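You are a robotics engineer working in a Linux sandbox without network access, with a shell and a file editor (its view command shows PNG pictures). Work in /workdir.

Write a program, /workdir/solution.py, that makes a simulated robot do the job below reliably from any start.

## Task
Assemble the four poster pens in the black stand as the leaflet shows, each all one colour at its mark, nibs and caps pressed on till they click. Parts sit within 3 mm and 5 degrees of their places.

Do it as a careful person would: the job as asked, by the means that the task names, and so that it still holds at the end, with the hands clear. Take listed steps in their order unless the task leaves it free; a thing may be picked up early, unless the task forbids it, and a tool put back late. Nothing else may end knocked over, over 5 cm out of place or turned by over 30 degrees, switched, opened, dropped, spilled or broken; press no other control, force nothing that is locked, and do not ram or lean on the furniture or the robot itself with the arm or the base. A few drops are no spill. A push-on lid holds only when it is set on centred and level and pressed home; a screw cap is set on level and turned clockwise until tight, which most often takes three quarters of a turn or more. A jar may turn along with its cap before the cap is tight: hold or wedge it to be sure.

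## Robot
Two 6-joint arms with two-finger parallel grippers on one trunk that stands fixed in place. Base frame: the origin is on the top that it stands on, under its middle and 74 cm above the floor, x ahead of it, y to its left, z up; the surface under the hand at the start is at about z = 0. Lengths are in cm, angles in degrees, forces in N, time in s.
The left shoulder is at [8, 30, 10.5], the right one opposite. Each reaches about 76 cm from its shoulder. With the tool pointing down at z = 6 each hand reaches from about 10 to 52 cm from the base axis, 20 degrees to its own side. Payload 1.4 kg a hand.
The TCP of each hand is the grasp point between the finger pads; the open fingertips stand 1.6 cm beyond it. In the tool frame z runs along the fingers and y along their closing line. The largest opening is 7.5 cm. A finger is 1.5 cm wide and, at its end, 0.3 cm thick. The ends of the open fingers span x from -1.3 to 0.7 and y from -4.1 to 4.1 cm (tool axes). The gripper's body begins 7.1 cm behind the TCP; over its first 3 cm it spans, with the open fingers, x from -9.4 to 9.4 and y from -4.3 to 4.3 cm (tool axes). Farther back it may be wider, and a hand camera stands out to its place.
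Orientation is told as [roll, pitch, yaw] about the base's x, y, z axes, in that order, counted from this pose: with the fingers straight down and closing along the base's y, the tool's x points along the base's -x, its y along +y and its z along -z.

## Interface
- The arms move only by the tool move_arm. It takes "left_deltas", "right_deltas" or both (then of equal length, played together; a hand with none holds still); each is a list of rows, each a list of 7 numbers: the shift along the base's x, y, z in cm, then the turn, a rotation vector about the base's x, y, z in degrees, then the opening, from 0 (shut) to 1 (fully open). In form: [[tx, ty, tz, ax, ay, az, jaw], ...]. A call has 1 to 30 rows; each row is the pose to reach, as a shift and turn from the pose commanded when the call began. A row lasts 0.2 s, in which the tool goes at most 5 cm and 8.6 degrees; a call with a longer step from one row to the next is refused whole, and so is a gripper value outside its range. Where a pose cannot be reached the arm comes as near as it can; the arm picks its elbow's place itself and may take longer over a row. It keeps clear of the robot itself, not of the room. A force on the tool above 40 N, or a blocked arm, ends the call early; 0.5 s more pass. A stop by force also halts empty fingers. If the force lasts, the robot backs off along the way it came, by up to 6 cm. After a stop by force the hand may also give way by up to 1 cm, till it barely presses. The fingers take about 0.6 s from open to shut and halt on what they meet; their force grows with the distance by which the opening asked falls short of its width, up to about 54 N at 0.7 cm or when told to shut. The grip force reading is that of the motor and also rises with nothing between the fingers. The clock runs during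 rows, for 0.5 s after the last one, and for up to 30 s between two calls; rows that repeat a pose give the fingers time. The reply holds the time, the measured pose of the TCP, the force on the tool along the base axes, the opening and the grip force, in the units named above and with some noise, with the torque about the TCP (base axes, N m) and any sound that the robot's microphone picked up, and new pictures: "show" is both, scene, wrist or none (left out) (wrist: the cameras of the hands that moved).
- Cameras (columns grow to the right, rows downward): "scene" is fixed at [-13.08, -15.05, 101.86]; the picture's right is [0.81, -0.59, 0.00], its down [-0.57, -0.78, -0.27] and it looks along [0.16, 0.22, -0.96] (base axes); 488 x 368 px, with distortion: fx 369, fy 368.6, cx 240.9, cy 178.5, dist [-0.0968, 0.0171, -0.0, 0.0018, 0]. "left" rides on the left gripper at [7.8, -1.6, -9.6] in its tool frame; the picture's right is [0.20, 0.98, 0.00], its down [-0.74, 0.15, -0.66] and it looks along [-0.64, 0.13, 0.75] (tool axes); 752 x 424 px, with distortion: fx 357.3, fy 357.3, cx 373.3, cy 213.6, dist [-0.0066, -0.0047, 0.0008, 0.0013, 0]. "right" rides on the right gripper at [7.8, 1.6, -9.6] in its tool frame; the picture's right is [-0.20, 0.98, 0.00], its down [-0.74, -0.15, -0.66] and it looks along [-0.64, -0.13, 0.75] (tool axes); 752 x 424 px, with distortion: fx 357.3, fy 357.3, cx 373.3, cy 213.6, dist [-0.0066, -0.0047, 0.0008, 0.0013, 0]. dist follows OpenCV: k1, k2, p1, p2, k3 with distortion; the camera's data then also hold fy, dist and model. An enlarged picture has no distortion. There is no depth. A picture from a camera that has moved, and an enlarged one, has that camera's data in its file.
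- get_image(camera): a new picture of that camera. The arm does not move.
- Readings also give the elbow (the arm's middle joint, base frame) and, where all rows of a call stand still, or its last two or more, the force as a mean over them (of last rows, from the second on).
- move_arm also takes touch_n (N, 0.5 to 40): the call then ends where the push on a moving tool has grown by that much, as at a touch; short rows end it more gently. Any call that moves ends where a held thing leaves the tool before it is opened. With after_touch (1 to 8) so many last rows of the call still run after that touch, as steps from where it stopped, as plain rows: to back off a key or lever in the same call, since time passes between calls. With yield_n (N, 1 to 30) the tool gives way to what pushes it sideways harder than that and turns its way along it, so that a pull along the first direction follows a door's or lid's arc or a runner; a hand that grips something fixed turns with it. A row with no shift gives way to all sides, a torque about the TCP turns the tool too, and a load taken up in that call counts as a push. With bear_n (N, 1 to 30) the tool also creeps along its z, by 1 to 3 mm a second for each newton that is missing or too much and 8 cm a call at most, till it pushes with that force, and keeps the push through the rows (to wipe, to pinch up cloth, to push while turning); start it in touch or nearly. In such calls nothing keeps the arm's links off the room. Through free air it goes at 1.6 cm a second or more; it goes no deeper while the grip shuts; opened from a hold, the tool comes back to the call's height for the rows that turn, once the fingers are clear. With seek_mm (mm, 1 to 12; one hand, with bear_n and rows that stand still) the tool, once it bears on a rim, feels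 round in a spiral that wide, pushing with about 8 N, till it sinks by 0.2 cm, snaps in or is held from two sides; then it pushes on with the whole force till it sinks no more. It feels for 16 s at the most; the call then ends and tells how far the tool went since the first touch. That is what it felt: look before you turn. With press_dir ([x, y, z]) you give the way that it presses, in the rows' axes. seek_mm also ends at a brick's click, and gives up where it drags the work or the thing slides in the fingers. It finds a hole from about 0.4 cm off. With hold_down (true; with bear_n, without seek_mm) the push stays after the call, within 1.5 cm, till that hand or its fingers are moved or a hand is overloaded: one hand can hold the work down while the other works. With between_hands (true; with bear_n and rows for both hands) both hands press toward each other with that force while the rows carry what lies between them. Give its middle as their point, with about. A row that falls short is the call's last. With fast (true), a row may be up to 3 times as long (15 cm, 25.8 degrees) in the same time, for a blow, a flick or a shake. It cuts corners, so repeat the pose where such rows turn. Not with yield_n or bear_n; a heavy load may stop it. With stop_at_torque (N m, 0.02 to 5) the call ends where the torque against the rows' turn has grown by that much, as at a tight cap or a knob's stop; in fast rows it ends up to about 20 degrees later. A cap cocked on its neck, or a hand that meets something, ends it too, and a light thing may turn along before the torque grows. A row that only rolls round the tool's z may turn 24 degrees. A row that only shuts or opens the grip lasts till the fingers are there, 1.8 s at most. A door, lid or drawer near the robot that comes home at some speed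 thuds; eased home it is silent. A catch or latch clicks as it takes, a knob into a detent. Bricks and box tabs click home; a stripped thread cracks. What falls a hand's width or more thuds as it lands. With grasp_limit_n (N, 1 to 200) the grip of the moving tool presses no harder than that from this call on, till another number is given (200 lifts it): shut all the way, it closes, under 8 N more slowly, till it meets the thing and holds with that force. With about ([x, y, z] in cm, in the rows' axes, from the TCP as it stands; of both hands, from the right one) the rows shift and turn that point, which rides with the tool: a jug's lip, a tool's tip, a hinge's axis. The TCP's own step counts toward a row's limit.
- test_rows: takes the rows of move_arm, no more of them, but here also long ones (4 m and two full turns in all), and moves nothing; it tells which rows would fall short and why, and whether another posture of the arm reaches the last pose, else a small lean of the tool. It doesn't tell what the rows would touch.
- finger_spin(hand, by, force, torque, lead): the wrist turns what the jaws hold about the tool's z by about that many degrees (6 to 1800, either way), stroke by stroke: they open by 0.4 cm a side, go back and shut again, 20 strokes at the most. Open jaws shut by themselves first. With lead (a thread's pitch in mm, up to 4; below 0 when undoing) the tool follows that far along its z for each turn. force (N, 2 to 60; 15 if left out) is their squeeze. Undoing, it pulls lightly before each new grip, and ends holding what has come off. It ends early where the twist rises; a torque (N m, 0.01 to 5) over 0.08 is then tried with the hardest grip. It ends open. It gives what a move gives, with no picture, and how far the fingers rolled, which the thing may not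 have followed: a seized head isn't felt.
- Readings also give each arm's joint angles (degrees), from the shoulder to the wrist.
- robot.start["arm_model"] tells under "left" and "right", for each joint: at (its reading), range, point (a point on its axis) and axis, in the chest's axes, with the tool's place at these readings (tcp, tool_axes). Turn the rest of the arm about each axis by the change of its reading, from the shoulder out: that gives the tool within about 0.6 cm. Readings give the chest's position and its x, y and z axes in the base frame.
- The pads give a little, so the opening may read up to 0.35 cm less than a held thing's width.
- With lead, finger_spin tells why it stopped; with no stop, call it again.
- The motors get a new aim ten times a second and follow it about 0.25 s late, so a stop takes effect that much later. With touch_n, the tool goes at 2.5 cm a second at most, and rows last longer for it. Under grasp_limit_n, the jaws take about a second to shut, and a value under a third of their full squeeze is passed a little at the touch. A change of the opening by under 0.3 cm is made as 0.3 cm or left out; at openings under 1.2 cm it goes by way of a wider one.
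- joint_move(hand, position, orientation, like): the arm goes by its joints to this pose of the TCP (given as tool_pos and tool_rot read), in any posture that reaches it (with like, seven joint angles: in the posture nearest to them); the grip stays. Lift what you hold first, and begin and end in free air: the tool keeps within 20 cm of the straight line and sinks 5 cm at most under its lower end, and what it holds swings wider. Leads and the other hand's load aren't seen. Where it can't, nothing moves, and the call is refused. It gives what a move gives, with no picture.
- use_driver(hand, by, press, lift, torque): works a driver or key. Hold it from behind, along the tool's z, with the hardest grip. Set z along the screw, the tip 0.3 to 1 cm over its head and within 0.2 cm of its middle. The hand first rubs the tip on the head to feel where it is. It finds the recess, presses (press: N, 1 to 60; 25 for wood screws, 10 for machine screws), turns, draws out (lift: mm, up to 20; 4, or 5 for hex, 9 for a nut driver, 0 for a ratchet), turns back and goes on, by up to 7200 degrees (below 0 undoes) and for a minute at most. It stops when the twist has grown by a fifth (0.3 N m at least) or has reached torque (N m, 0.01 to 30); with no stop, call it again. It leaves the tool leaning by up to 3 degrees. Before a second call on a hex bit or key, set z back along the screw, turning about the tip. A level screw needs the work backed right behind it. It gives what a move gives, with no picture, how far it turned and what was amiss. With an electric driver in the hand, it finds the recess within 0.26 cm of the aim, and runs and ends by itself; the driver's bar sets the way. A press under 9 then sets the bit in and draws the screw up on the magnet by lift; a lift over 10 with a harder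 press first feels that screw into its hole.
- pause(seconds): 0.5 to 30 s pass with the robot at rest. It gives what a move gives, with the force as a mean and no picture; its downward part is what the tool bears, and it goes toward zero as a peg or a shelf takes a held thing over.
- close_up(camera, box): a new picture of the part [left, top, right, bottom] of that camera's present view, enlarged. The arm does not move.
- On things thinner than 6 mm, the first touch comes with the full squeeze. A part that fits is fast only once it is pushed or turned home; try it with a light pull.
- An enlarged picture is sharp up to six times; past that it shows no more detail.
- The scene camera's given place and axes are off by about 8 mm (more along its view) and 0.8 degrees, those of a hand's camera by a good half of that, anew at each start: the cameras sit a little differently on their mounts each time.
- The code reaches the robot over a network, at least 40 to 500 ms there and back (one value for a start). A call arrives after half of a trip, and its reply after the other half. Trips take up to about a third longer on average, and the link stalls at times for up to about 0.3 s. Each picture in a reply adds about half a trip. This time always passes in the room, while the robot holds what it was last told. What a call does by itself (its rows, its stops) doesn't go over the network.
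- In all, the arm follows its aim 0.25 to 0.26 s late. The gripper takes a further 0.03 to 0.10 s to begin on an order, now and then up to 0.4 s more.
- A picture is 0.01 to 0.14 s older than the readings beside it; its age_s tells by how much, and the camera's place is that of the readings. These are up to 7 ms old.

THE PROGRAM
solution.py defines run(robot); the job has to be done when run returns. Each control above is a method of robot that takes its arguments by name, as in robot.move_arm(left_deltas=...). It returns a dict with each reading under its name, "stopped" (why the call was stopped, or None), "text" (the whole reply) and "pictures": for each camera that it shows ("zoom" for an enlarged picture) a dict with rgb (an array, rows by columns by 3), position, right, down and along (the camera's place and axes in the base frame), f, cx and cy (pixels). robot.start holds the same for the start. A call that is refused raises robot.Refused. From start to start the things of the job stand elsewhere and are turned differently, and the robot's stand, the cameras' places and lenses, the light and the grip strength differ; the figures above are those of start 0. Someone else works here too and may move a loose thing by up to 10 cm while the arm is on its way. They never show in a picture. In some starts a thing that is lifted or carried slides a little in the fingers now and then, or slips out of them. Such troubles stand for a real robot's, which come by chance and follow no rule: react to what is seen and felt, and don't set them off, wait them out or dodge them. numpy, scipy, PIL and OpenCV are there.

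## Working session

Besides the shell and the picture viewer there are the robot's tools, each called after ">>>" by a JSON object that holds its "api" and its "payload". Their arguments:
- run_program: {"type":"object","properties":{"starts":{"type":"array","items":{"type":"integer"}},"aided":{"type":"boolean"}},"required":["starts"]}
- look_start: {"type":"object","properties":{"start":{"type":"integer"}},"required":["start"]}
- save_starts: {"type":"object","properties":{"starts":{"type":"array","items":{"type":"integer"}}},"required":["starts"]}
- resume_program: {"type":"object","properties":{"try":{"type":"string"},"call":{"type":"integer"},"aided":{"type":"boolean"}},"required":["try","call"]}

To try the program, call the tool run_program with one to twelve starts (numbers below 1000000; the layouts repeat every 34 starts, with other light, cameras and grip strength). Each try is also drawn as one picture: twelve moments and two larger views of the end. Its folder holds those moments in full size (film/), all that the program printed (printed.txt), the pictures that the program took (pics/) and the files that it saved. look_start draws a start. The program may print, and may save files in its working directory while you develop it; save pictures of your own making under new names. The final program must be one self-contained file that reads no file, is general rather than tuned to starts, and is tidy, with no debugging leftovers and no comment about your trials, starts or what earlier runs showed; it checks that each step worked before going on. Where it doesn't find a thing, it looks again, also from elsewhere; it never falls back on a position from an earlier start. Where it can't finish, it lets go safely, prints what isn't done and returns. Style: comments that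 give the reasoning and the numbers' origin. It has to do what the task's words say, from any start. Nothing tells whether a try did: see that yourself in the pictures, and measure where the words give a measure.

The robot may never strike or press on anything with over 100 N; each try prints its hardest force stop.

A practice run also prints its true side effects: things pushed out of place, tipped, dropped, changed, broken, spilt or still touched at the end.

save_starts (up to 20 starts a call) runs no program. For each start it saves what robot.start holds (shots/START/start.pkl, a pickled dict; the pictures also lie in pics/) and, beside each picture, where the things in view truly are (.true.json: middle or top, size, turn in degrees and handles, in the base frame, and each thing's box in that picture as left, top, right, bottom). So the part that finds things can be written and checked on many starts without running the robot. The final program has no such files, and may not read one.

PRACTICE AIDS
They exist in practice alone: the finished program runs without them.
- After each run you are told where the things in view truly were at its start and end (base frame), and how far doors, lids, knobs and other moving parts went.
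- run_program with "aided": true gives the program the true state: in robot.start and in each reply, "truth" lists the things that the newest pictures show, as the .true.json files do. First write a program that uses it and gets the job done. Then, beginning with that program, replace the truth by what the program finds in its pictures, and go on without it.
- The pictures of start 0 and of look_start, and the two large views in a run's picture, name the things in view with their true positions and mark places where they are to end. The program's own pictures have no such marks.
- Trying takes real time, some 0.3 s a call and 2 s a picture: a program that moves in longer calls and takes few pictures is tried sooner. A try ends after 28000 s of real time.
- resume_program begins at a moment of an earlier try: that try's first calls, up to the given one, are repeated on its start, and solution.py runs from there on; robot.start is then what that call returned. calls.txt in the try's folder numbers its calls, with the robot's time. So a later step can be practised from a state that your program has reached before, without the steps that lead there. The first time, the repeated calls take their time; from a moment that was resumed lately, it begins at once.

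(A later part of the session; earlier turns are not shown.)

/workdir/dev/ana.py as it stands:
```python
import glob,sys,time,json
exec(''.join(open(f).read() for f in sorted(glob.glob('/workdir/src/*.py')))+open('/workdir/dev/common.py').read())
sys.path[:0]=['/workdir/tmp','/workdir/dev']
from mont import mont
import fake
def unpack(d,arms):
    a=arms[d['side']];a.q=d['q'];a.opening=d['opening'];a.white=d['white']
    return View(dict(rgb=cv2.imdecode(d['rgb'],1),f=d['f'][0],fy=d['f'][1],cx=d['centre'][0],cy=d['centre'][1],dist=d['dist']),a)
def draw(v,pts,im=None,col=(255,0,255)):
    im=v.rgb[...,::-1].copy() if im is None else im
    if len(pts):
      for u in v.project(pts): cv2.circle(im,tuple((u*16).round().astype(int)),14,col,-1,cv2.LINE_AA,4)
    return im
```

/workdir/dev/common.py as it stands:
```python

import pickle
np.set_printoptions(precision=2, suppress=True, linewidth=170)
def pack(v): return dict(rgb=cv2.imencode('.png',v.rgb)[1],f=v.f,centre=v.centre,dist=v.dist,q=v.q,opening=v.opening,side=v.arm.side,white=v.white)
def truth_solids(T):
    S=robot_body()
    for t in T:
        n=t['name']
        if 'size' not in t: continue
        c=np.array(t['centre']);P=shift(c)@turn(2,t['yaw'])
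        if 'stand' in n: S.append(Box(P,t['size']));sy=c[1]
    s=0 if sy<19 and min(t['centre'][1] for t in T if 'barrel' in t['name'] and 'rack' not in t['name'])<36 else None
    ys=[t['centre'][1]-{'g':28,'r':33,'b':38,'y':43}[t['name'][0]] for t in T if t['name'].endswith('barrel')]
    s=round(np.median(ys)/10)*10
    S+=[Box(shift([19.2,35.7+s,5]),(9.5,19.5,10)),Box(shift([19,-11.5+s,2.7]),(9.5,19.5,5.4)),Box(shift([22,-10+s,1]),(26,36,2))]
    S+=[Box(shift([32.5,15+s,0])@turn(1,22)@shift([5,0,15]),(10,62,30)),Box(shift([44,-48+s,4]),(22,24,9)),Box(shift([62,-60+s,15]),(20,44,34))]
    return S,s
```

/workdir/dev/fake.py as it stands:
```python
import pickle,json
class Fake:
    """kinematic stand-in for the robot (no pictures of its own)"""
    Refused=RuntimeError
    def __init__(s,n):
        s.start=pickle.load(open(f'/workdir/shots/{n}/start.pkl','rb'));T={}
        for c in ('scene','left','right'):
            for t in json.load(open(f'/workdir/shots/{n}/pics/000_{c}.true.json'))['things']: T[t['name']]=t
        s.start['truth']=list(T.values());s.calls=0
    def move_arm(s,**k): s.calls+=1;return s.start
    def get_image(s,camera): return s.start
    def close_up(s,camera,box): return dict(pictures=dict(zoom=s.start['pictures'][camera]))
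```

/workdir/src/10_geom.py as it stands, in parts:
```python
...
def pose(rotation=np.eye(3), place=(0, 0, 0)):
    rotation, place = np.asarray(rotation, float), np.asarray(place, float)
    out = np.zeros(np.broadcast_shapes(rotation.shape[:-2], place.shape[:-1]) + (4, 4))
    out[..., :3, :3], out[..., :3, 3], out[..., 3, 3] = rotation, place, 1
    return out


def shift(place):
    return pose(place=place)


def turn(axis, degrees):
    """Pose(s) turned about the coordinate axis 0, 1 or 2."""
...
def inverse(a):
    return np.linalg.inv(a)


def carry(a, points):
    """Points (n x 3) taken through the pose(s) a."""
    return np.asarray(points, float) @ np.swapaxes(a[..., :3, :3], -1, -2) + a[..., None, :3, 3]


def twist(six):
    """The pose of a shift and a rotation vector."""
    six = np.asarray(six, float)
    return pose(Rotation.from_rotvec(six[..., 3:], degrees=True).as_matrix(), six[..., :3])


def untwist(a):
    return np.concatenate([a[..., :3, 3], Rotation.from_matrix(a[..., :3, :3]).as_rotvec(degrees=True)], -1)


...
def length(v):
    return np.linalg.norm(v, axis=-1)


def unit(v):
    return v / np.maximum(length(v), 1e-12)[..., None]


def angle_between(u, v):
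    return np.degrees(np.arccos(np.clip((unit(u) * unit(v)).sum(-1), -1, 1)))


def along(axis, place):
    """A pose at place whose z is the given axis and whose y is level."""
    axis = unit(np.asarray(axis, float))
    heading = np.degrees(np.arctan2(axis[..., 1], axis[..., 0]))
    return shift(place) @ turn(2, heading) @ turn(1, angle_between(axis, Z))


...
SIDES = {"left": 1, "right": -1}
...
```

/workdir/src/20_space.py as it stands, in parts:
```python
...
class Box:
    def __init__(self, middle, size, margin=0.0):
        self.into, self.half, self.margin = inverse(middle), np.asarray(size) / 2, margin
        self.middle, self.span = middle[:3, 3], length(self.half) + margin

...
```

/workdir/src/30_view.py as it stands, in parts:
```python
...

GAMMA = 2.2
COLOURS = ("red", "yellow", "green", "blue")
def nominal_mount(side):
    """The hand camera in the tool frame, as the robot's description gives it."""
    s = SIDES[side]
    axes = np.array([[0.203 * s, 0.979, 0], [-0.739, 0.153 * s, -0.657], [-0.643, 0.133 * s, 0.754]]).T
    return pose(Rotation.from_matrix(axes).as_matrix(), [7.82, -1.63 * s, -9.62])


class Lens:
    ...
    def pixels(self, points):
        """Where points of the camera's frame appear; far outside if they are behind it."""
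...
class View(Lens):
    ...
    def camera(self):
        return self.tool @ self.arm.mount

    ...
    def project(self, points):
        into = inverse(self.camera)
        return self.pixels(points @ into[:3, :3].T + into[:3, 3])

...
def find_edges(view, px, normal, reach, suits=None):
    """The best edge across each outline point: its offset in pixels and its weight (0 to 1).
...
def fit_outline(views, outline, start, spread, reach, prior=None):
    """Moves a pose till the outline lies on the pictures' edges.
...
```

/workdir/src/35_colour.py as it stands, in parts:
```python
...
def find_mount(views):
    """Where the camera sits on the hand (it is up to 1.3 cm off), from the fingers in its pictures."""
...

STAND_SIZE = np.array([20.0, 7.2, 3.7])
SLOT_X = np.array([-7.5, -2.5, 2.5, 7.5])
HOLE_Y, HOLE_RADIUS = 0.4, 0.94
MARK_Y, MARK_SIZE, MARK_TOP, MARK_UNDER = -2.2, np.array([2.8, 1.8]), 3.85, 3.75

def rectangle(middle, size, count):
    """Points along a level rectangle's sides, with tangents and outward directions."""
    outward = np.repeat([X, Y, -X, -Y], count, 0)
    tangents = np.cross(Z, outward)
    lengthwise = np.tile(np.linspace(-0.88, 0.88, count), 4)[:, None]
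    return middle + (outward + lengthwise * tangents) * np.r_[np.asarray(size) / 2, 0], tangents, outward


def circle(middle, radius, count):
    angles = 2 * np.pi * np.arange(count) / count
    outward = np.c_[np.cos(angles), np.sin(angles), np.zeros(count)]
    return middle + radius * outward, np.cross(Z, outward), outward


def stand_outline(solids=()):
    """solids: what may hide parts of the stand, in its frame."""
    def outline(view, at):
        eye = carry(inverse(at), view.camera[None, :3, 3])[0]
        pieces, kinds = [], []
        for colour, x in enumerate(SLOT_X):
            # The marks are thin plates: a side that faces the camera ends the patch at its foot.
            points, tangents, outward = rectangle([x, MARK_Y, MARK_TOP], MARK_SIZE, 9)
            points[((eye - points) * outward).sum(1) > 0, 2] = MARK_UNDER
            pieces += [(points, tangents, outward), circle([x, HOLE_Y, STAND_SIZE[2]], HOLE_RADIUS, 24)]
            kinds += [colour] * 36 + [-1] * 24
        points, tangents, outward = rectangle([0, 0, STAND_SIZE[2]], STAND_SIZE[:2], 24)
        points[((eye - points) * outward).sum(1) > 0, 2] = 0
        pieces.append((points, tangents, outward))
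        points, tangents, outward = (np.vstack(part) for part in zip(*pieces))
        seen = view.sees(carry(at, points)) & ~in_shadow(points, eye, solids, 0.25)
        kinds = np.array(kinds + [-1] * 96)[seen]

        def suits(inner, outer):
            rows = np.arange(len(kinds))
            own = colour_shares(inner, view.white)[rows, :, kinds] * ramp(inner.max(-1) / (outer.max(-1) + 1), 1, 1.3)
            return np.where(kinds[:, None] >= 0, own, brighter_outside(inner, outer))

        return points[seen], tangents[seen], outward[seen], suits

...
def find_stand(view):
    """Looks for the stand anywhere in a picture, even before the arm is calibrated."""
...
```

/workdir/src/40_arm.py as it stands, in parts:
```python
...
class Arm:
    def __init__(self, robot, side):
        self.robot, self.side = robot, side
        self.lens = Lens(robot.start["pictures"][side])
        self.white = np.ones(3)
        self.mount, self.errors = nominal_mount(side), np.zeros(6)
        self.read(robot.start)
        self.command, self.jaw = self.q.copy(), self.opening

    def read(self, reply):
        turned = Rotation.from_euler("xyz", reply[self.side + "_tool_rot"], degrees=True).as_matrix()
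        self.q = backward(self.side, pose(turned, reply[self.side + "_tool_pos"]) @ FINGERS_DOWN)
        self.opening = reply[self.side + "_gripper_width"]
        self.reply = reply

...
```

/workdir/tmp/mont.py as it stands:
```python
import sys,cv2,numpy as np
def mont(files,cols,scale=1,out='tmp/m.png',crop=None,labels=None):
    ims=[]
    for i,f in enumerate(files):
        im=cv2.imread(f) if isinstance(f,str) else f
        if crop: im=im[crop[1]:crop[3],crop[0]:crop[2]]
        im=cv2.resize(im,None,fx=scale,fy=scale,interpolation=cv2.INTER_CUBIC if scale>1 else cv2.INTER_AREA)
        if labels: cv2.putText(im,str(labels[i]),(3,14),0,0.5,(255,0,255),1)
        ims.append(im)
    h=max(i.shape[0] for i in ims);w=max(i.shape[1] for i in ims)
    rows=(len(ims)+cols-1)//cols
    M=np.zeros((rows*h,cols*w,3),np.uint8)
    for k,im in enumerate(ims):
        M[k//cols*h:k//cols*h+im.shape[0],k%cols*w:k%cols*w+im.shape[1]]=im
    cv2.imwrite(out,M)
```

View /workdir/tmp/m1.png

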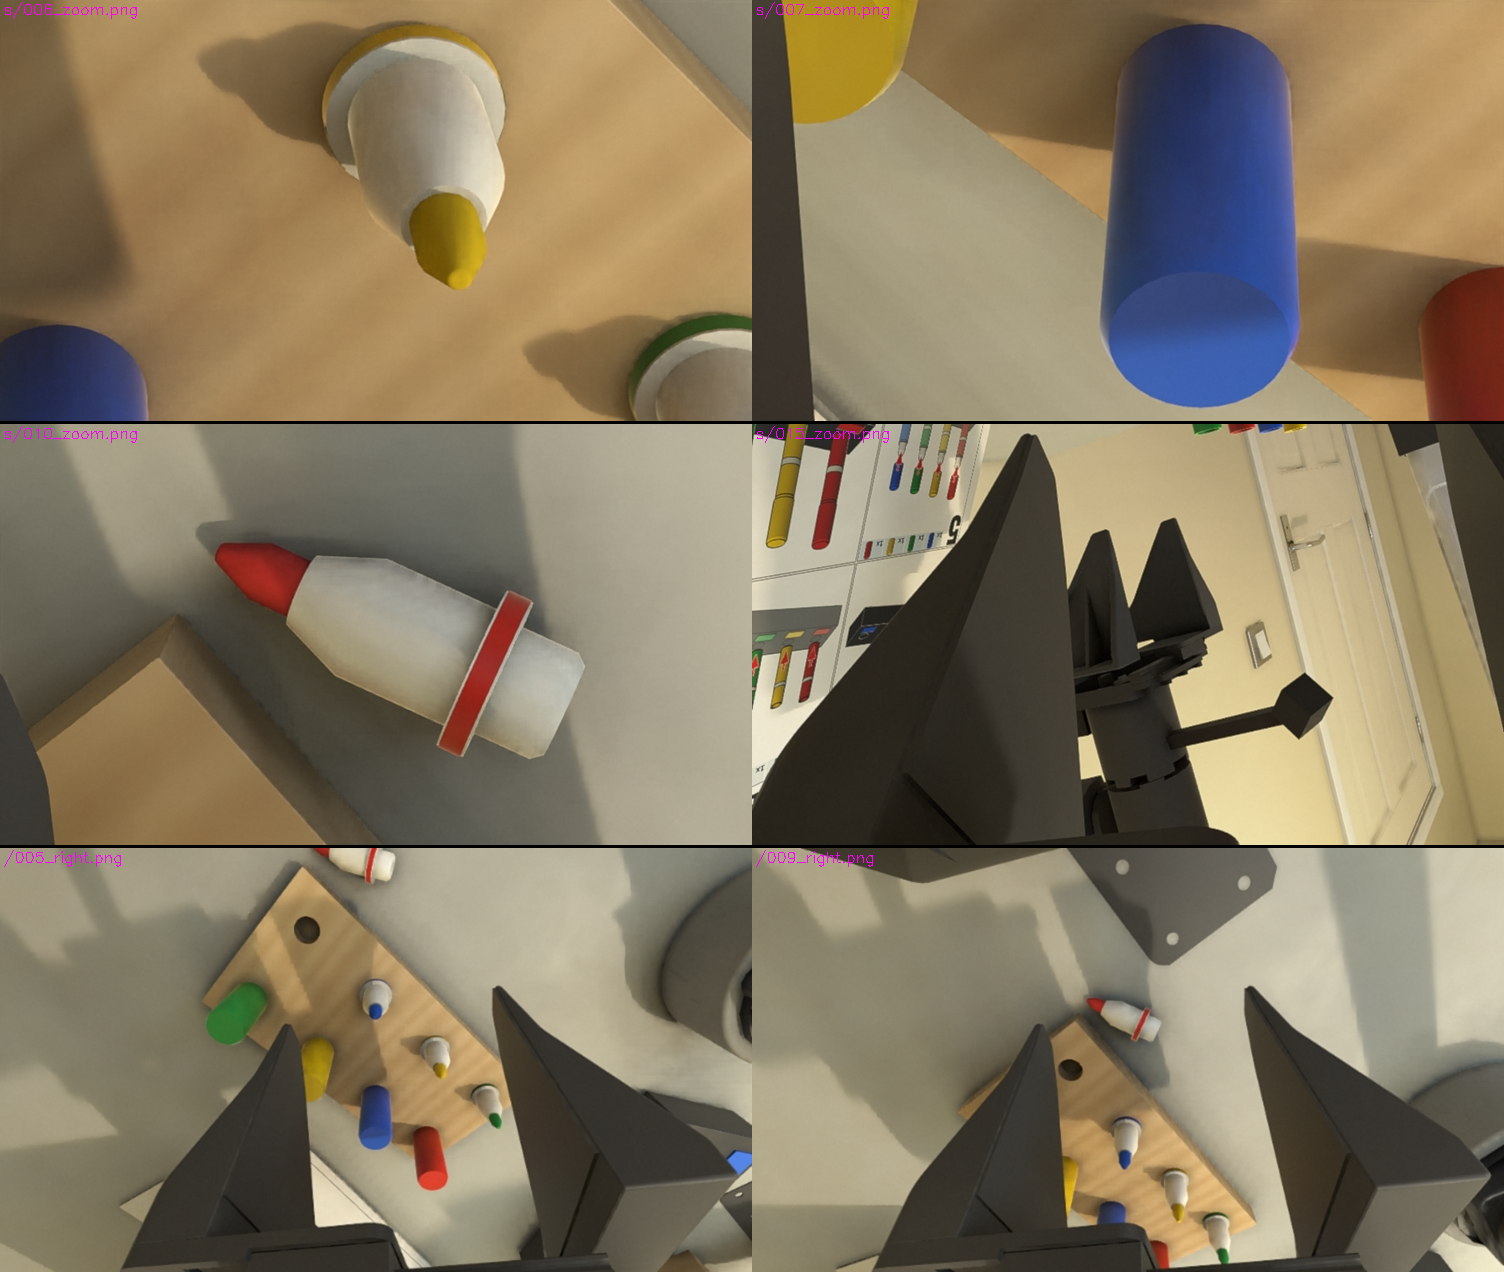

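View /workdir/tmp/m2.png

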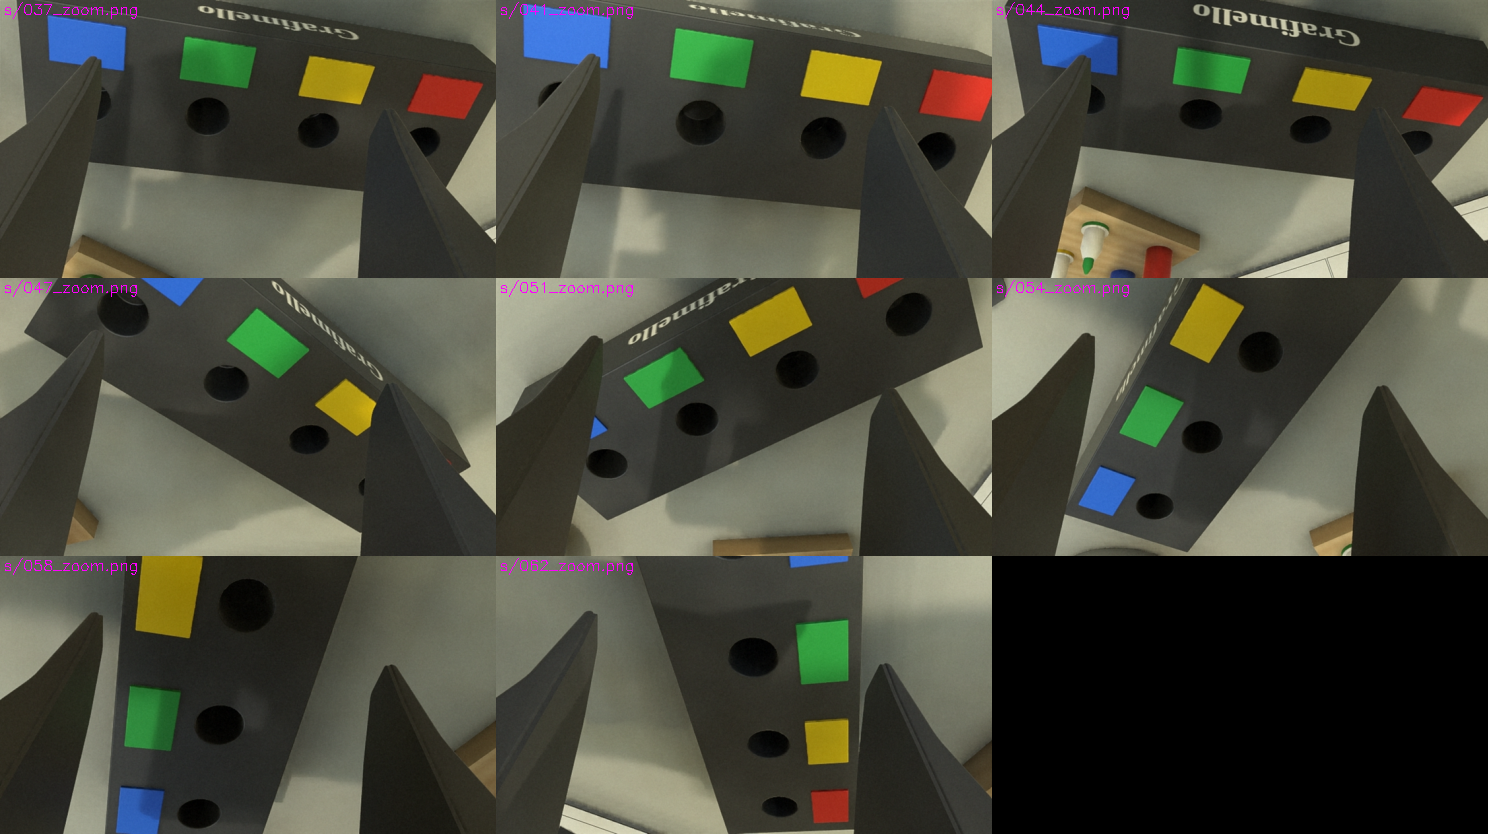

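```bash
cd /workdir && sed -i 's/MARK_TOP, MARK_UNDER = -2.2, np.array(\[2.8, 1.8\]), 3.85, 3.75/MARK_TOP, MARK_UNDER = -2.2, np.array([2.8, 1.8]), 3.85, 3.83/' src/35_colour.py && cat > tmp/t4.py <<'E'
exec(open('dev/ana.py').read())
GAMMA=float(sys.argv[1])
sets=[]
for n in (17,21,4):
    D=pickle.load(open(f'runs/009_start{n}/cal.pkl','rb'));arms={h:Arm(fake.Fake(n),h) for h in SIDES}
    for P,cmd,dq in D['views']:
        V=[unpack(d,arms) for d in P];f=find_stand(V[-1])
        if f is not None:
            f=fit_outline(V[-1:],stand_outline(),f.pose,[2]*3+[6]*3,0.15);V[-1]._shares=V[-1]._smooth=V[-1].rgb=None
            if f.found>.8: sets.append([V[-1],f.pose])
def setg(g):
    global STAND_SIZE,HOLE_Y,HOLE_RADIUS,MARK_Y,MARK_SIZE,MARK_TOP,MARK_UNDER
    STAND_SIZE=g[:3];HOLE_Y,HOLE_RADIUS,MARK_Y=g[3:6];MARK_SIZE=g[6:8];MARK_TOP,MARK_UNDER=g[2]+g[8:10]
g=np.array([20,7.2,3.7,.4,.94,-2.2,2.8,1.8,.14,.12,0,0])
for it in range(4):
    H=np.zeros((12,12));b=np.zeros(12);rs=[]
    for s in sets:
        v,at=s;setg(g);at=s[1]=fit_outline([v],stand_outline(),at,[2]*3+[6]*3,0.03).pose
        P,T,O,suits=stand_outline()(v,at);px=v.project(carry(at,P));n=unit(v.project(carry(at,P+.01*T))-px)[:,::-1]*[1,-1];n*=np.sign(((v.project(carry(at,P+.01*O))-px)*n).sum(1))[:,None]
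        m,w=find_edges(v,px,n,2.5,suits);J=[]
        try:
            for k in range(10):
                setg(g+1e-5*np.eye(12)[k]);J.append(((v.project(carry(at,stand_outline()(v,at)[0]))-px)*n).sum(1)/1e-5)
        except ValueError: continue
        mark=(P[:,2]>g[2]+.01);J+=[mark*1.,~mark*1.]
        for k in range(6): J.append(((v.project(carry(at@twist(1e-4*np.eye(6)[k]),P))-px)*n).sum(1)/1e-4)
        J=np.array(J).T;w=w/(1+(m/.7)**2)**2;A=(J.T*w)@J;c=(J.T*w)@m;K=A[:12,12:]@np.linalg.inv(A[12:,12:]);H+=A[:12,:12]-K@A[12:,:12];b+=c[:12]-K@c[12:];rs.append(np.median(abs(m)))
    d=np.linalg.solve(H,b);d0=np.linalg.solve(H[:10,:10],b[:10]);full=g+d;g[:10]+=d0
print(GAMMA,len(rs),np.round(g[:10],3).tolist(),np.mean(rs),'\n   with bias',np.round(full,3).tolist())
E
(python3 tmp/t4.py 1.0; python3 tmp/t4.py 1.5) > tmp/a.txt & (python3 tmp/t4.py 2.2; python3 tmp/t4.py 1.8) > tmp/b.txt; wait; cat tmp/a.txt tmp/b.txt
```

```text
1.0 106 [19.929, 7.146, 3.674, 0.411, 0.93, -2.189, 2.798, 1.807, 0.157, 0.143] 0.16145319293177252 
   with bias [19.964, 7.182, 3.678, 0.411, 0.947, -2.189, 2.792, 1.801, 0.152, 0.146, 0.086, -0.266]
1.5 106 [19.94, 7.152, 3.692, 0.411, 0.939, -2.19, 2.788, 1.796, 0.155, 0.143] 0.14649021551600688 
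   with bias [19.964, 7.177, 3.694, 0.41, 0.951, -2.19, 2.787, 1.794, 0.153, 0.143, 0.024, -0.185]
2.2 103 [19.95, 7.16, 3.704, 0.412, 0.949, -2.189, 2.774, 1.781, 0.151, 0.143] 0.14548341380255728 
   with bias [19.961, 7.172, 3.705, 0.412, 0.954, -2.19, 2.78, 1.788, 0.152, 0.141, -0.067, -0.086]
1.8 106 [19.945, 7.156, 3.697, 0.411, 0.944, -2.19, 2.782, 1.789, 0.153, 0.143] 0.14456711643386527 
   with bias [19.963, 7.176, 3.699, 0.411, 0.953, -2.19, 2.784, 1.791, 0.153, 0.142, -0.014, -0.141]
```

```bash
cd /workdir && python3 - <<'E'
import re
s=open('src/35_colour.py').read()
s=s.replace("STAND_SIZE = np.array([20.0, 7.2, 3.7])","STAND_SIZE = np.array([19.95, 7.16, 3.7])")
s=s.replace("HOLE_Y, HOLE_RADIUS = 0.4, 0.94","HOLE_Y, HOLE_RADIUS = 0.41, 0.945")
s=s.replace("MARK_Y, MARK_SIZE, MARK_TOP, MARK_UNDER = -2.2, np.array([2.8, 1.8]), 3.85, 3.83","MARK_Y, MARK_SIZE, MARK_TOP = -2.19, np.array([2.783, 1.79]), 3.85")
s=s.replace("""            # The marks are thin plates: a side that faces the camera ends the patch at its foot.
            points, tangents, outward = rectangle([x, MARK_Y, MARK_TOP], MARK_SIZE, 9)
            points[((eye - points) * outward).sum(1) > 0, 2] = MARK_UNDER
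            pieces += [(points, tangents, outward), circle([x, HOLE_Y, STAND_SIZE[2]], HOLE_RADIUS, 24)]
""","""            pieces += [rectangle([x, MARK_Y, MARK_TOP], MARK_SIZE, 9), circle([x, HOLE_Y, STAND_SIZE[2]], HOLE_RADIUS, 24)]
""")
open('src/35_colour.py','w').write(s)
s=open('src/30_view.py').read().replace("GAMMA = 2.2","GAMMA = 1.8")
open('src/30_view.py','w').write(s)
E
cat tmp/t.py; python3 tmp/t.py | tail -8; python3 tmp/t2.py
```

```text
exec(open('dev/ana.py').read())
ALL={}
for n in (17,21,4):
    D=pickle.load(open(f'runs/009_start{n}/cal.pkl','rb'));arms={h:Arm(fake.Fake(n),h) for h in SIDES}
    st=[t for t in D['truth'] if 'stand' in t['name']][0];S=shift(np.array(st['centre'])*[1,1,0])@turn(2,st['yaw'])
    for F in D['fingers']:
        V=[unpack(d,arms) for d in F];V[0].arm.mount,_=find_mount(V)
    obs=[];o=[]
    for P,cmd,dq in D['views']:
        V=[unpack(d,arms) for d in P];f=find_stand(V[-1]) or find_stand(V[0])
        if f is None: o.append('--');continue
        f=fit_outline(V,stand_outline(),f.pose,[2]*3+[6]*3,0.15);o.append('%d'%(f.found*100))
        obs.append(dict(side=V[0].arm.side,q=V[0].q,cs=inverse(V[0].camera)@f.pose,cov=f.covariance,mount=V[0].arm.mount,cmd=cmd,dq=dq))
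    print(n,' '.join(o));ALL[n]=(S,obs)
pickle.dump(ALL,open('tmp/obs.pkl','wb'))
17 94 96 95 95 97 99 100 97 100 93 93 -- 89 89 94 98 98 97 91 93 95 92 89 94 88 97 92 95 89 92 86 100 97 95 92 86 89 90 91 90
21 95 88 -- 93 86 95 87 100 94 91 90 96 87 93 98 89 -- 96 -- 90 94 92 92 88 92 93 94 -- 96 93 -- 98 97 80 97 97 87 87 94 93
4 93 98 98 92 93 98 86 94 93 97 94 88 91 91 91 98 -- -- 92 93 95 98 90 90 88 90 86 88 83 95 96 90 88 92 88 86 98 96 91 96
17 left 19 sd [0.03 0.04 0.03 0.37 0.19 0.14]
  off            rms [0.06 0.06 0.03 0.25 0.14 0.17] off [-3.41  0.39 -0.44 -3.15  2.31  0.82]
  off+sag        rms [0.06 0.05 0.02 0.25 0.15 0.18] off [-3.4   0.19 -0.24 -3.34  2.3   0.78] [ 0.   -0.03 -0.01 -0.16  0.08  0.  ]
        mount [ 0.    0.04 -0.07 -0.26  0.05  0.04] stand [-0.19  0.61 -0.01 -0.2  -0.62 -2.82]
  off+sag+signG  rms [0.04 0.04 0.02 0.22 0.14 0.18] off [-3.42  0.02  0.07 -3.52  2.32  0.89] [-0.   -0.02 -0.   -0.15 -0.21  0.  ]
  off+sag+dir    rms [0.04 0.05 0.03 0.25 0.13 0.16] off [-3.43  0.39 -0.12 -3.41  2.31  0.82] [-0.11  0.07  0.08 -0.01 -0.03  0.01]
17 right 20 sd [0.02 0.05 0.03 0.35 0.18 0.19]
  off            rms [0.09 0.08 0.07 0.26 0.11 0.2 ] off [-0.6   0.13  0.43 -0.69  2.   -3.12]
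  off+sag        rms [0.08 0.08 0.06 0.25 0.14 0.19] off [-0.61 -0.48  0.57 -0.6   1.99 -3.2 ] [ 0.   -0.05 -0.02 -0.14 -0.47  0.  ]
        mount [ 0.    0.04 -0.03 -0.3   0.03  0.03] stand [-0.19 -0.24 -0.   -0.12 -0.27 -0.01]
  off+sag+signG  rms [0.08 0.08 0.06 0.25 0.15 0.19] off [-0.61 -0.49  0.65 -0.66  2.   -3.2 ] [ 0.    0.02 -0.03 -0.   -0.18  0.  ]
  off+sag+dir    rms [0.06 0.04 0.05 0.25 0.14 0.14] off [-0.59 -0.42  0.3  -0.62  2.02 -3.28] [-0.12 -0.02 -0.    0.02  0.01 -0.06]
21 left 17 sd [0.01 0.04 0.02 0.36 0.21 0.12]
  off            rms [0.06 0.08 0.05 0.39 0.19 0.19] off [-0.8  -0.31 -0.12  1.94  0.45 -2.61]
  off+sag        rms [0.06 0.07 0.05 0.44 0.16 0.19] off [-0.79 -0.59  1.99  0.85  0.46 -2.67] [-0.    0.04  0.22 -0.75  0.36  0.  ]
        mount [ 0.02 -0.01 -0.08 -0.37  0.03 -0.  ] stand [-0.78  0.15  0.02 -0.05  0.28 -0.89]
  off+sag+signG  rms [0.06 0.07 0.05 0.43 0.17 0.2 ] off [-0.81 -0.63  2.21  0.78  0.48 -2.67] [-0.    0.01 -0.09 -0.15 -0.09  0.  ]
  off+sag+dir    rms [0.05 0.05 0.05 0.41 0.17 0.16] off [-0.85 -0.42  1.23  0.84  0.47 -2.67] [-0.18 -0.02  0.02 -0.   -0.04 -0.01]
21 right 18 sd [0.03 0.06 0.04 0.19 0.14 0.21]
  off            rms [0.13 0.11 0.1  0.19 0.2  0.24] off [ 0.72  0.64 -0.45 -2.76 -0.01 -4.04]
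  off+sag        rms [0.12 0.1  0.08 0.15 0.23 0.23] off [ 0.67  0.03 -1.19 -2.38  0.01 -4.09] [-0.   -0.04 -0.1  -0.33 -0.85  0.  ]
        mount [ 0.08 -0.17  0.07 -0.29 -0.06 -0.26] stand [ 0.1   0.33 -0.    0.03  0.32  0.86]
  off+sag+signG  rms [0.12 0.09 0.07 0.12 0.24 0.21] off [ 0.67 -0.18 -0.77 -2.46 -0.02 -4.13] [ 0.    0.01  0.03  0.1  -0.27  0.  ]
  off+sag+dir    rms [0.1  0.09 0.07 0.09 0.21 0.2 ] off [ 0.65  0.01 -0.69 -2.78  0.06 -4.06] [-0.11  0.01  0.02  0.03 -0.03 -0.01]
4 left 18 sd [0.02 0.03 0.03 0.36 0.18 0.13]
  off            rms [0.11 0.13 0.07 0.99 0.32 0.17] off [ 1.22 -0.04  0.28  2.73 -0.55  1.  ]
  off+sag        rms [0.11 0.13 0.07 1.03 0.32 0.16] off [ 1.21 -0.25  1.45  2.2  -0.55  0.93] [ 0.   -0.02  0.14 -0.66 -0.59  0.  ]
        mount [-0.01  0.04 -0.03 -0.12  0.03  0.05] stand [0.1  1.17 0.02 0.17 0.06 0.32]
  off+sag+signG  rms [0.11 0.12 0.07 1.01 0.33 0.17] off [ 1.28 -0.21  1.1   2.16 -0.56  0.95] [ 0.    0.02 -0.04 -0.13 -0.12  0.  ]
  off+sag+dir    rms [0.11 0.11 0.07 1.03 0.31 0.15] off [ 1.2  -0.23  1.3   2.28 -0.54  0.96] [-0.11 -0.01 -0.02 -0.03  0.   -0.03]
4 right 20 sd [0.04 0.04 0.04 0.31 0.15 0.11]
  off            rms [0.08 0.07 0.07 0.26 0.11 0.17] off [-0.34  0.44  0.18 -0.66  1.3   2.53]
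  off+sag        rms [0.07 0.07 0.06 0.28 0.12 0.15] off [-0.34 -0.06  0.09 -0.69  1.29  2.56] [-0.   -0.04 -0.04 -0.12  0.02  0.  ]
        mount [ 0.01  0.05 -0.04 -0.13  0.16  0.11] stand [ 0.    0.    0.    0.4  -0.07 -0.05]
  off+sag+signG  rms [0.07 0.07 0.06 0.27 0.12 0.15] off [-0.33 -0.09  0.16 -0.61  1.29  2.56] [ 0.    0.   -0.01  0.1  -0.1   0.  ]
  off+sag+dir    rms [0.07 0.05 0.05 0.24 0.1  0.11] off [-0.32 -0.02  0.41 -0.76  1.28  2.48] [-0.08  0.01  0.03  0.02  0.02 -0.06]
```

```bash
cd /workdir && cat > tmp/v.py <<'E'
exec(open('dev/ana.py').read())
n=int(sys.argv[1]);D=pickle.load(open(f'runs/009_start{n}/cal.pkl','rb'));arms={h:Arm(fake.Fake(n),h) for h in SIDES}
ims=[unpack(P[0],arms).rgb[...,::-1].copy() for P,_,_ in D['views']]
k=list(range(0,40,2))
mont([ims[i] for i in k],4,0.55,'tmp/m1.png',labels=k)
E
python3 tmp/v.py 4
```

```text
(no output)
```

View /workdir/tmp/m1.png

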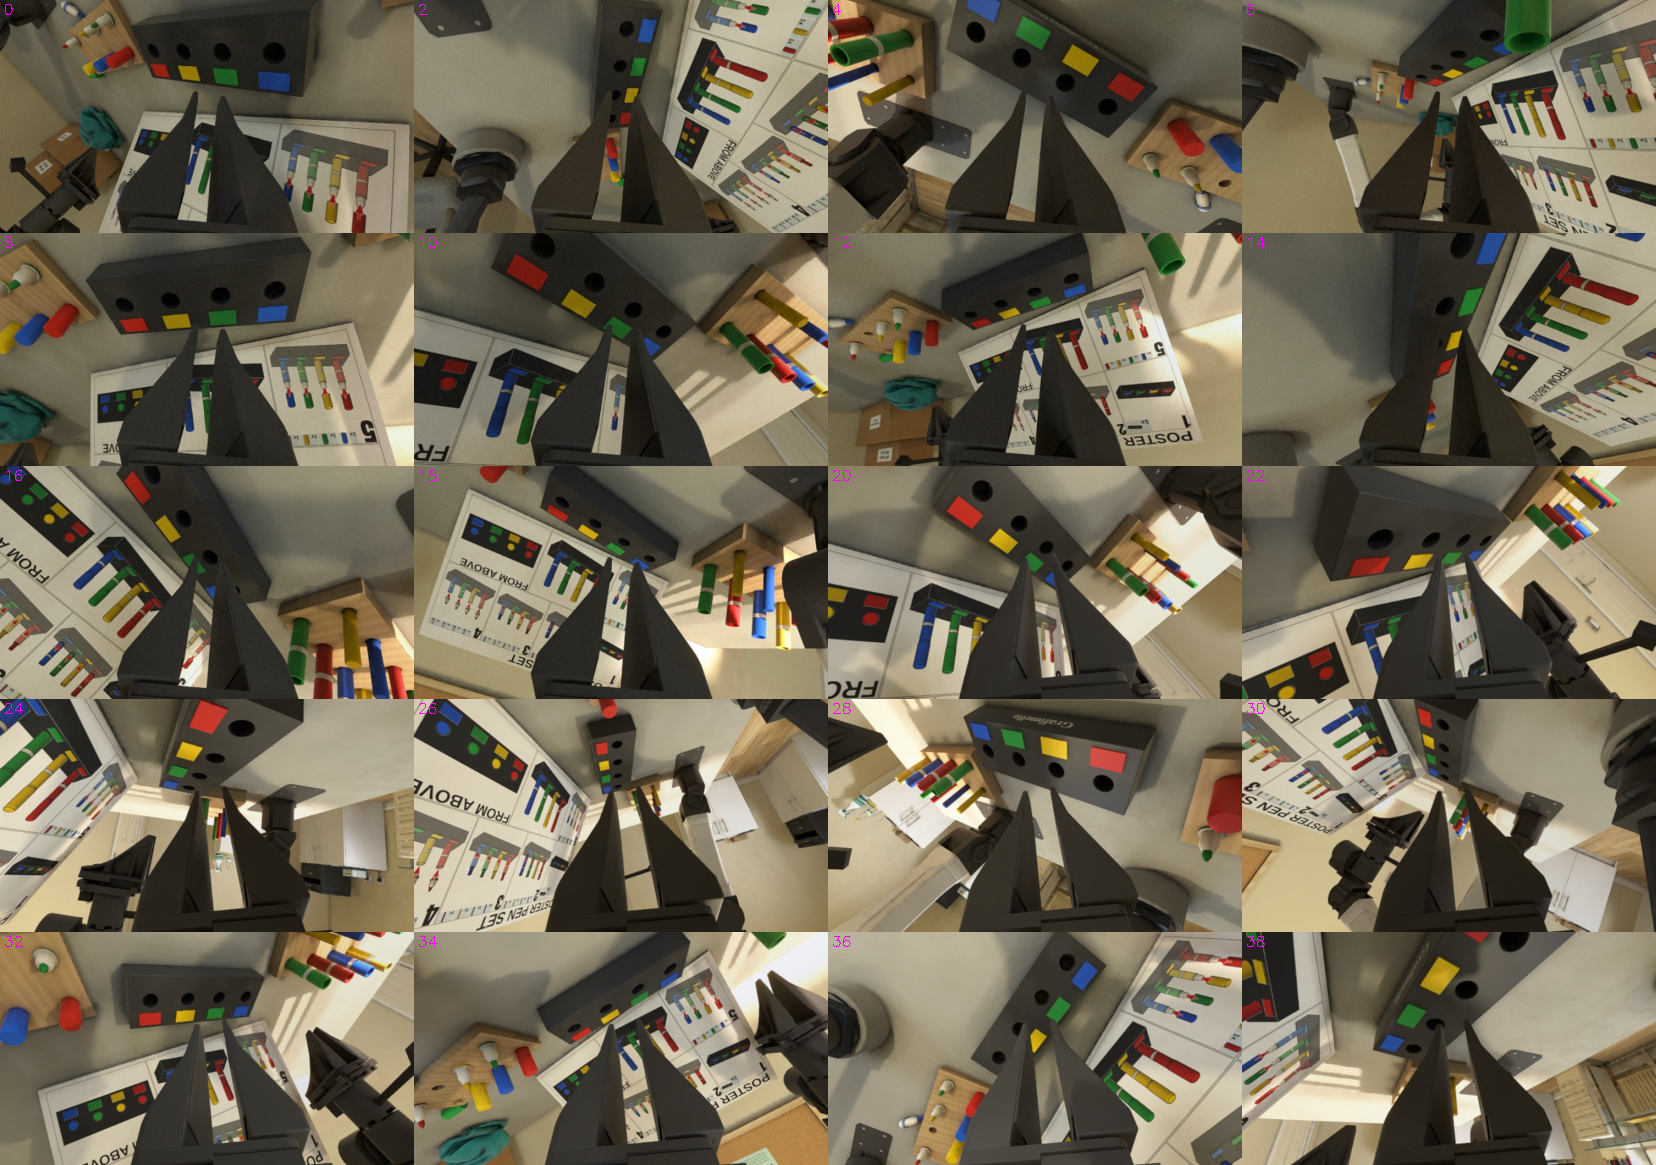

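```bash
cd /workdir && cat > src/45_calib.py <<'E'

# ------------------------------------------------------------------------------------------------
# Calibration. A joint's reading is off by a nearly constant angle (up to 4 degrees), which pictures
# of the stand from different postures give away.
# ------------------------------------------------------------------------------------------------

def calibrate(arms, sightings):
    """Sets both arms' joint errors and camera mounts; gives the stand's pose and each sighting's misfit.

    A sighting is a view, the stand's pose in its camera's frame, and that pose's covariance."""
    view, seen, _ = sightings[0]
    guess = view.camera @ seen
    guess = shift(guess[:3, 3] * [1, 1, 0]) @ turn(2, np.degrees(np.arctan2(guess[1, 0], guess[0, 0])))
    # Play in the gears and sag of the links are not modelled; they add about 0.5 mm and 0.15 degrees.
    scales = np.array([np.linalg.inv(np.linalg.cholesky(covariance + np.diag([0.05] * 3 + [0.15] * 3) ** 2))
                       for _, _, covariance in sightings])
    spread = np.r_[np.tile([2, 0.7, 0.7, 3, 3, 3, 0.08, 0.08, 0.08, 0.3, 0.3, 0.3], 2), 9, 9, 0.15, 0.1, 0.1, 30]

    def misfits(x):
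        for arm, own in zip(arms, x[:24].reshape(2, 12)):
            arm.errors, arm.mount = own[:6], arm.finger_mount @ twist(own[6:])
        seen_at = np.array([view.camera @ seen for view, seen, _ in sightings])
        return (scales @ untwist(inverse(seen_at) @ guess @ twist(x[24:]))[..., None])[..., 0]

    x = np.zeros(30)
    for loss in ("soft_l1", "cauchy"):
        x = least_squares(lambda x: np.r_[misfits(x).ravel(), x / spread], x, loss=loss, f_scale=3, max_nfev=40).x
    return guess @ twist(x[24:]), length(misfits(x))


# ------------------------------------------------------------------------------------------------
# The leaflet (an obstacle, with pens printed on it) and the two wooden racks
# ------------------------------------------------------------------------------------------------

LEAFLET_WIDTH, LEAFLET_SLOPE = 42.0, 30.0


def rays_of(view, px):
    xy = (px - view.centre) / view.f
    for _ in range(2):
        xy = xy + (px - view.pixels(np.c_[xy, np.ones(len(xy))])) / view.f
    return unit(np.c_[xy, np.ones(len(xy))]) @ view.camera[:3, :3].T


def textured_points(views):
    """Points in space of the picture features that two views share."""
    sift, matcher, features, cloud = cv2.SIFT_create(700), cv2.BFMatcher(), [], [np.zeros((0, 3))]
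    for view in views:
        keys, codes = sift.detectAndCompute(cv2.cvtColor(view.rgb, cv2.COLOR_RGB2GRAY), None)
        if len(keys) > 10:
            features.append((view.camera[:3, 3], rays_of(view, np.array([k.pt for k in keys])), codes))
    for (eye, rays, codes), (other_eye, other_rays, other_codes) in itertools.combinations(features, 2):
        pairs = [(m.queryIdx, m.trainIdx) for m, n in matcher.knnMatch(codes, other_codes, 2)
                 if m.distance < 0.75 * n.distance]
        if not pairs:
            continue
        a, b = rays[np.array(pairs)[:, 0]], other_rays[np.array(pairs)[:, 1]]
        normal = np.cross(a, b)
        reach = np.cross(other_eye - eye, [b, a]) * normal / np.maximum((normal**2).sum(1, keepdims=True), 1e-9)
        here, there = eye + a * reach[0].sum(1)[:, None], other_eye + b * reach[1].sum(1)[:, None]
        good = (length(here - there) < 0.4) & (length(normal) > 0.25) & (reach.sum(2) > 14).all(0)
        cloud.append((here + there)[good] / 2)
    return np.vstack(cloud)


def find_leaflet(views, random):
    """The leaflet as a slab: it is the one large printed plane that leans back and faces the robot."""
    cloud = textured_points(views)
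    cloud = cloud[(cloud[:, 2] > 1) & (cloud[:, 2] < LEAFLET_SLOPE) & (abs(cloud[:, 0] - 45) < 25)]
    cloud = cloud[np.unique(np.round(cloud), axis=0, return_index=True)[1]]
    if len(cloud) < 40:
        return None
    a, b, c = cloud[random.integers(len(cloud), size=(3, 1500))]
    normals = unit(np.cross(b - a, c - a))
    near = (abs(((cloud - a[:, None]) * normals[:, None]).sum(-1)) < 0.5) & (abs(normals[:, :1]) > 0.5)
    on = near[near.sum(1).argmax()]
    if on.sum() < 40:
        return None
    for _ in range(3):
        middle = cloud[on].mean(0)
        normal = np.linalg.svd(cloud[on] - middle, full_matrices=False)[2][2]
        on = abs((cloud - middle) @ normal) < 0.5
    face = along(normal * -np.sign(normal[0]), middle)  # its x points down the slope
    low, high = np.percentile(carry(inverse(face), cloud[on])[:, 1], [2, 98])
    foot, unseen = -middle[2] / face[2, 0], max(LEAFLET_WIDTH - (high - low), 2)
    return Box(face @ shift([foot - LEAFLET_SLOPE / 2, (low + high) / 2, -4]),
               (LEAFLET_SLOPE + 1, high - low + 2 * unseen, 8), 0.3)
E
python3 - <<'E'
s=open('/workdir/src/40_arm.py').read()
s=s.replace("self.mount, self.errors = nominal_mount(side), np.zeros(6)","self.mount = self.finger_mount = nominal_mount(side)\n        self.errors = np.zeros(6)")
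open('/workdir/src/40_arm.py','w').write(s)
s=open('/workdir/src/20_space.py').read()
s=s.replace("self.into, self.half, self.margin = inverse(middle), np.asarray(size) / 2, margin","self.pose, self.into, self.half, self.margin = middle, inverse(middle), np.asarray(size) / 2, margin")
open('/workdir/src/20_space.py','w').write(s)
E
cat >> dev/ana.py <<'E'
def load9(n):
    D=pickle.load(open(f'/workdir/runs/009_start{n}/cal.pkl','rb'));arms={h:Arm(fake.Fake(n),h) for h in SIDES}
    for F in D['fingers']:
        V=[unpack(d,arms) for d in F];V[0].arm.mount=V[0].arm.finger_mount=find_mount(V)[0]
    sight=[];views=[]
    for P,cmd,dq in D['views']:
        V=[unpack(d,arms) for d in P];views+=V;f=find_stand(V[-1]) or find_stand(V[0])
        if f is None: continue
        f=fit_outline(V,stand_outline(),f.pose,[2]*3+[6]*3,0.15);sight.append((V[0],inverse(V[0].camera)@f.pose,f.covariance))
    return D,arms,views,sight
E
cat > tmp/t5.py <<'E'
exec(open('dev/ana.py').read())
rnd=np.random.default_rng(0)
for n in (17,21,4):
    D,arms,views,sight=load9(n);T={t['name']:t for t in D['truth']}
    for step in (4,3,1):
        t=time.time();S,m=calibrate(list(arms.values()),sight[::step]);print(n,len(m),untwist(S),T['iron pen stand']['centre'],T['iron pen stand']['yaw'],[a.errors for a in arms.values()],np.sort(m)[[len(m)//2,-2,-1]],'%.1fs'%(time.time()-t))
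    for step in (6,4,2):
        t=time.time();L=find_leaflet(views[::step],rnd)
        if L is None: print('none');continue
        foot=carry(L.pose,[[15,0,4]])[0]
        print('   leaflet',len(views[::step]),foot,'lean',angle_between(L.pose[:3,0],-Z).round(1),'yaw',np.degrees(np.arctan2(L.pose[1,1],L.pose[0,1])).round(1),L.half*2,T['pen set leaflet']['centre'],T['pen set leaflet']['yaw'],'%.1fs'%(time.time()-t))
E
python3 tmp/t5.py
```

```text
17 10 [  16.78   12.76    0.14   -0.31   -0.04 -151.21] [15.5, 12.7, 1.9] -150.0 [array([-0.91,  0.07, -0.41, -3.1 ,  2.38, -0.09]), array([-2.39,  0.16, -0.04, -0.1 ,  2.11, -2.66])] [2.11 3.03 3.5 ] 0.7s
17 13 [  16.7    12.8     0.03   -0.32    0.02 -151.14] [15.5, 12.7, 1.9] -150.0 [array([-1.22, -0.02,  0.05, -3.39,  2.48,  0.18]), array([-2.14, -0.05,  0.34, -0.38,  2.05, -2.78])] [2.09 3.22 3.63] 0.9s
17 39 [  16.68   12.8     0.04   -0.45    0.09 -151.28] [15.5, 12.7, 1.9] -150.0 [array([-1.15,  0.01,  0.1 , -3.42,  2.41,  0.16]), array([-2.1 ,  0.16,  0.36, -0.5 ,  2.  , -2.98])] [2.13 3.99 4.22] 2.2s
noneTraceback (most recent call last):
  File "/workdir/tmp/t5.py", line 11, in <module>
    print('   leaflet',len(views[::step]),foot,'lean',angle_between(L.pose[:3,0],-Z).round(1),'yaw',np.degrees(np.arctan2(L.pose[1,1],L.pose[0,1])).round(1),L.half*2,T['pen set leaflet']['centre'],T['pen set leaflet']['yaw'],'%.1fs'%(time.time()-t))
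                                                                                                                                                                      ~^^^^^^^^^^^^^^^^^^^
KeyError: 'pen set leaflet'
```

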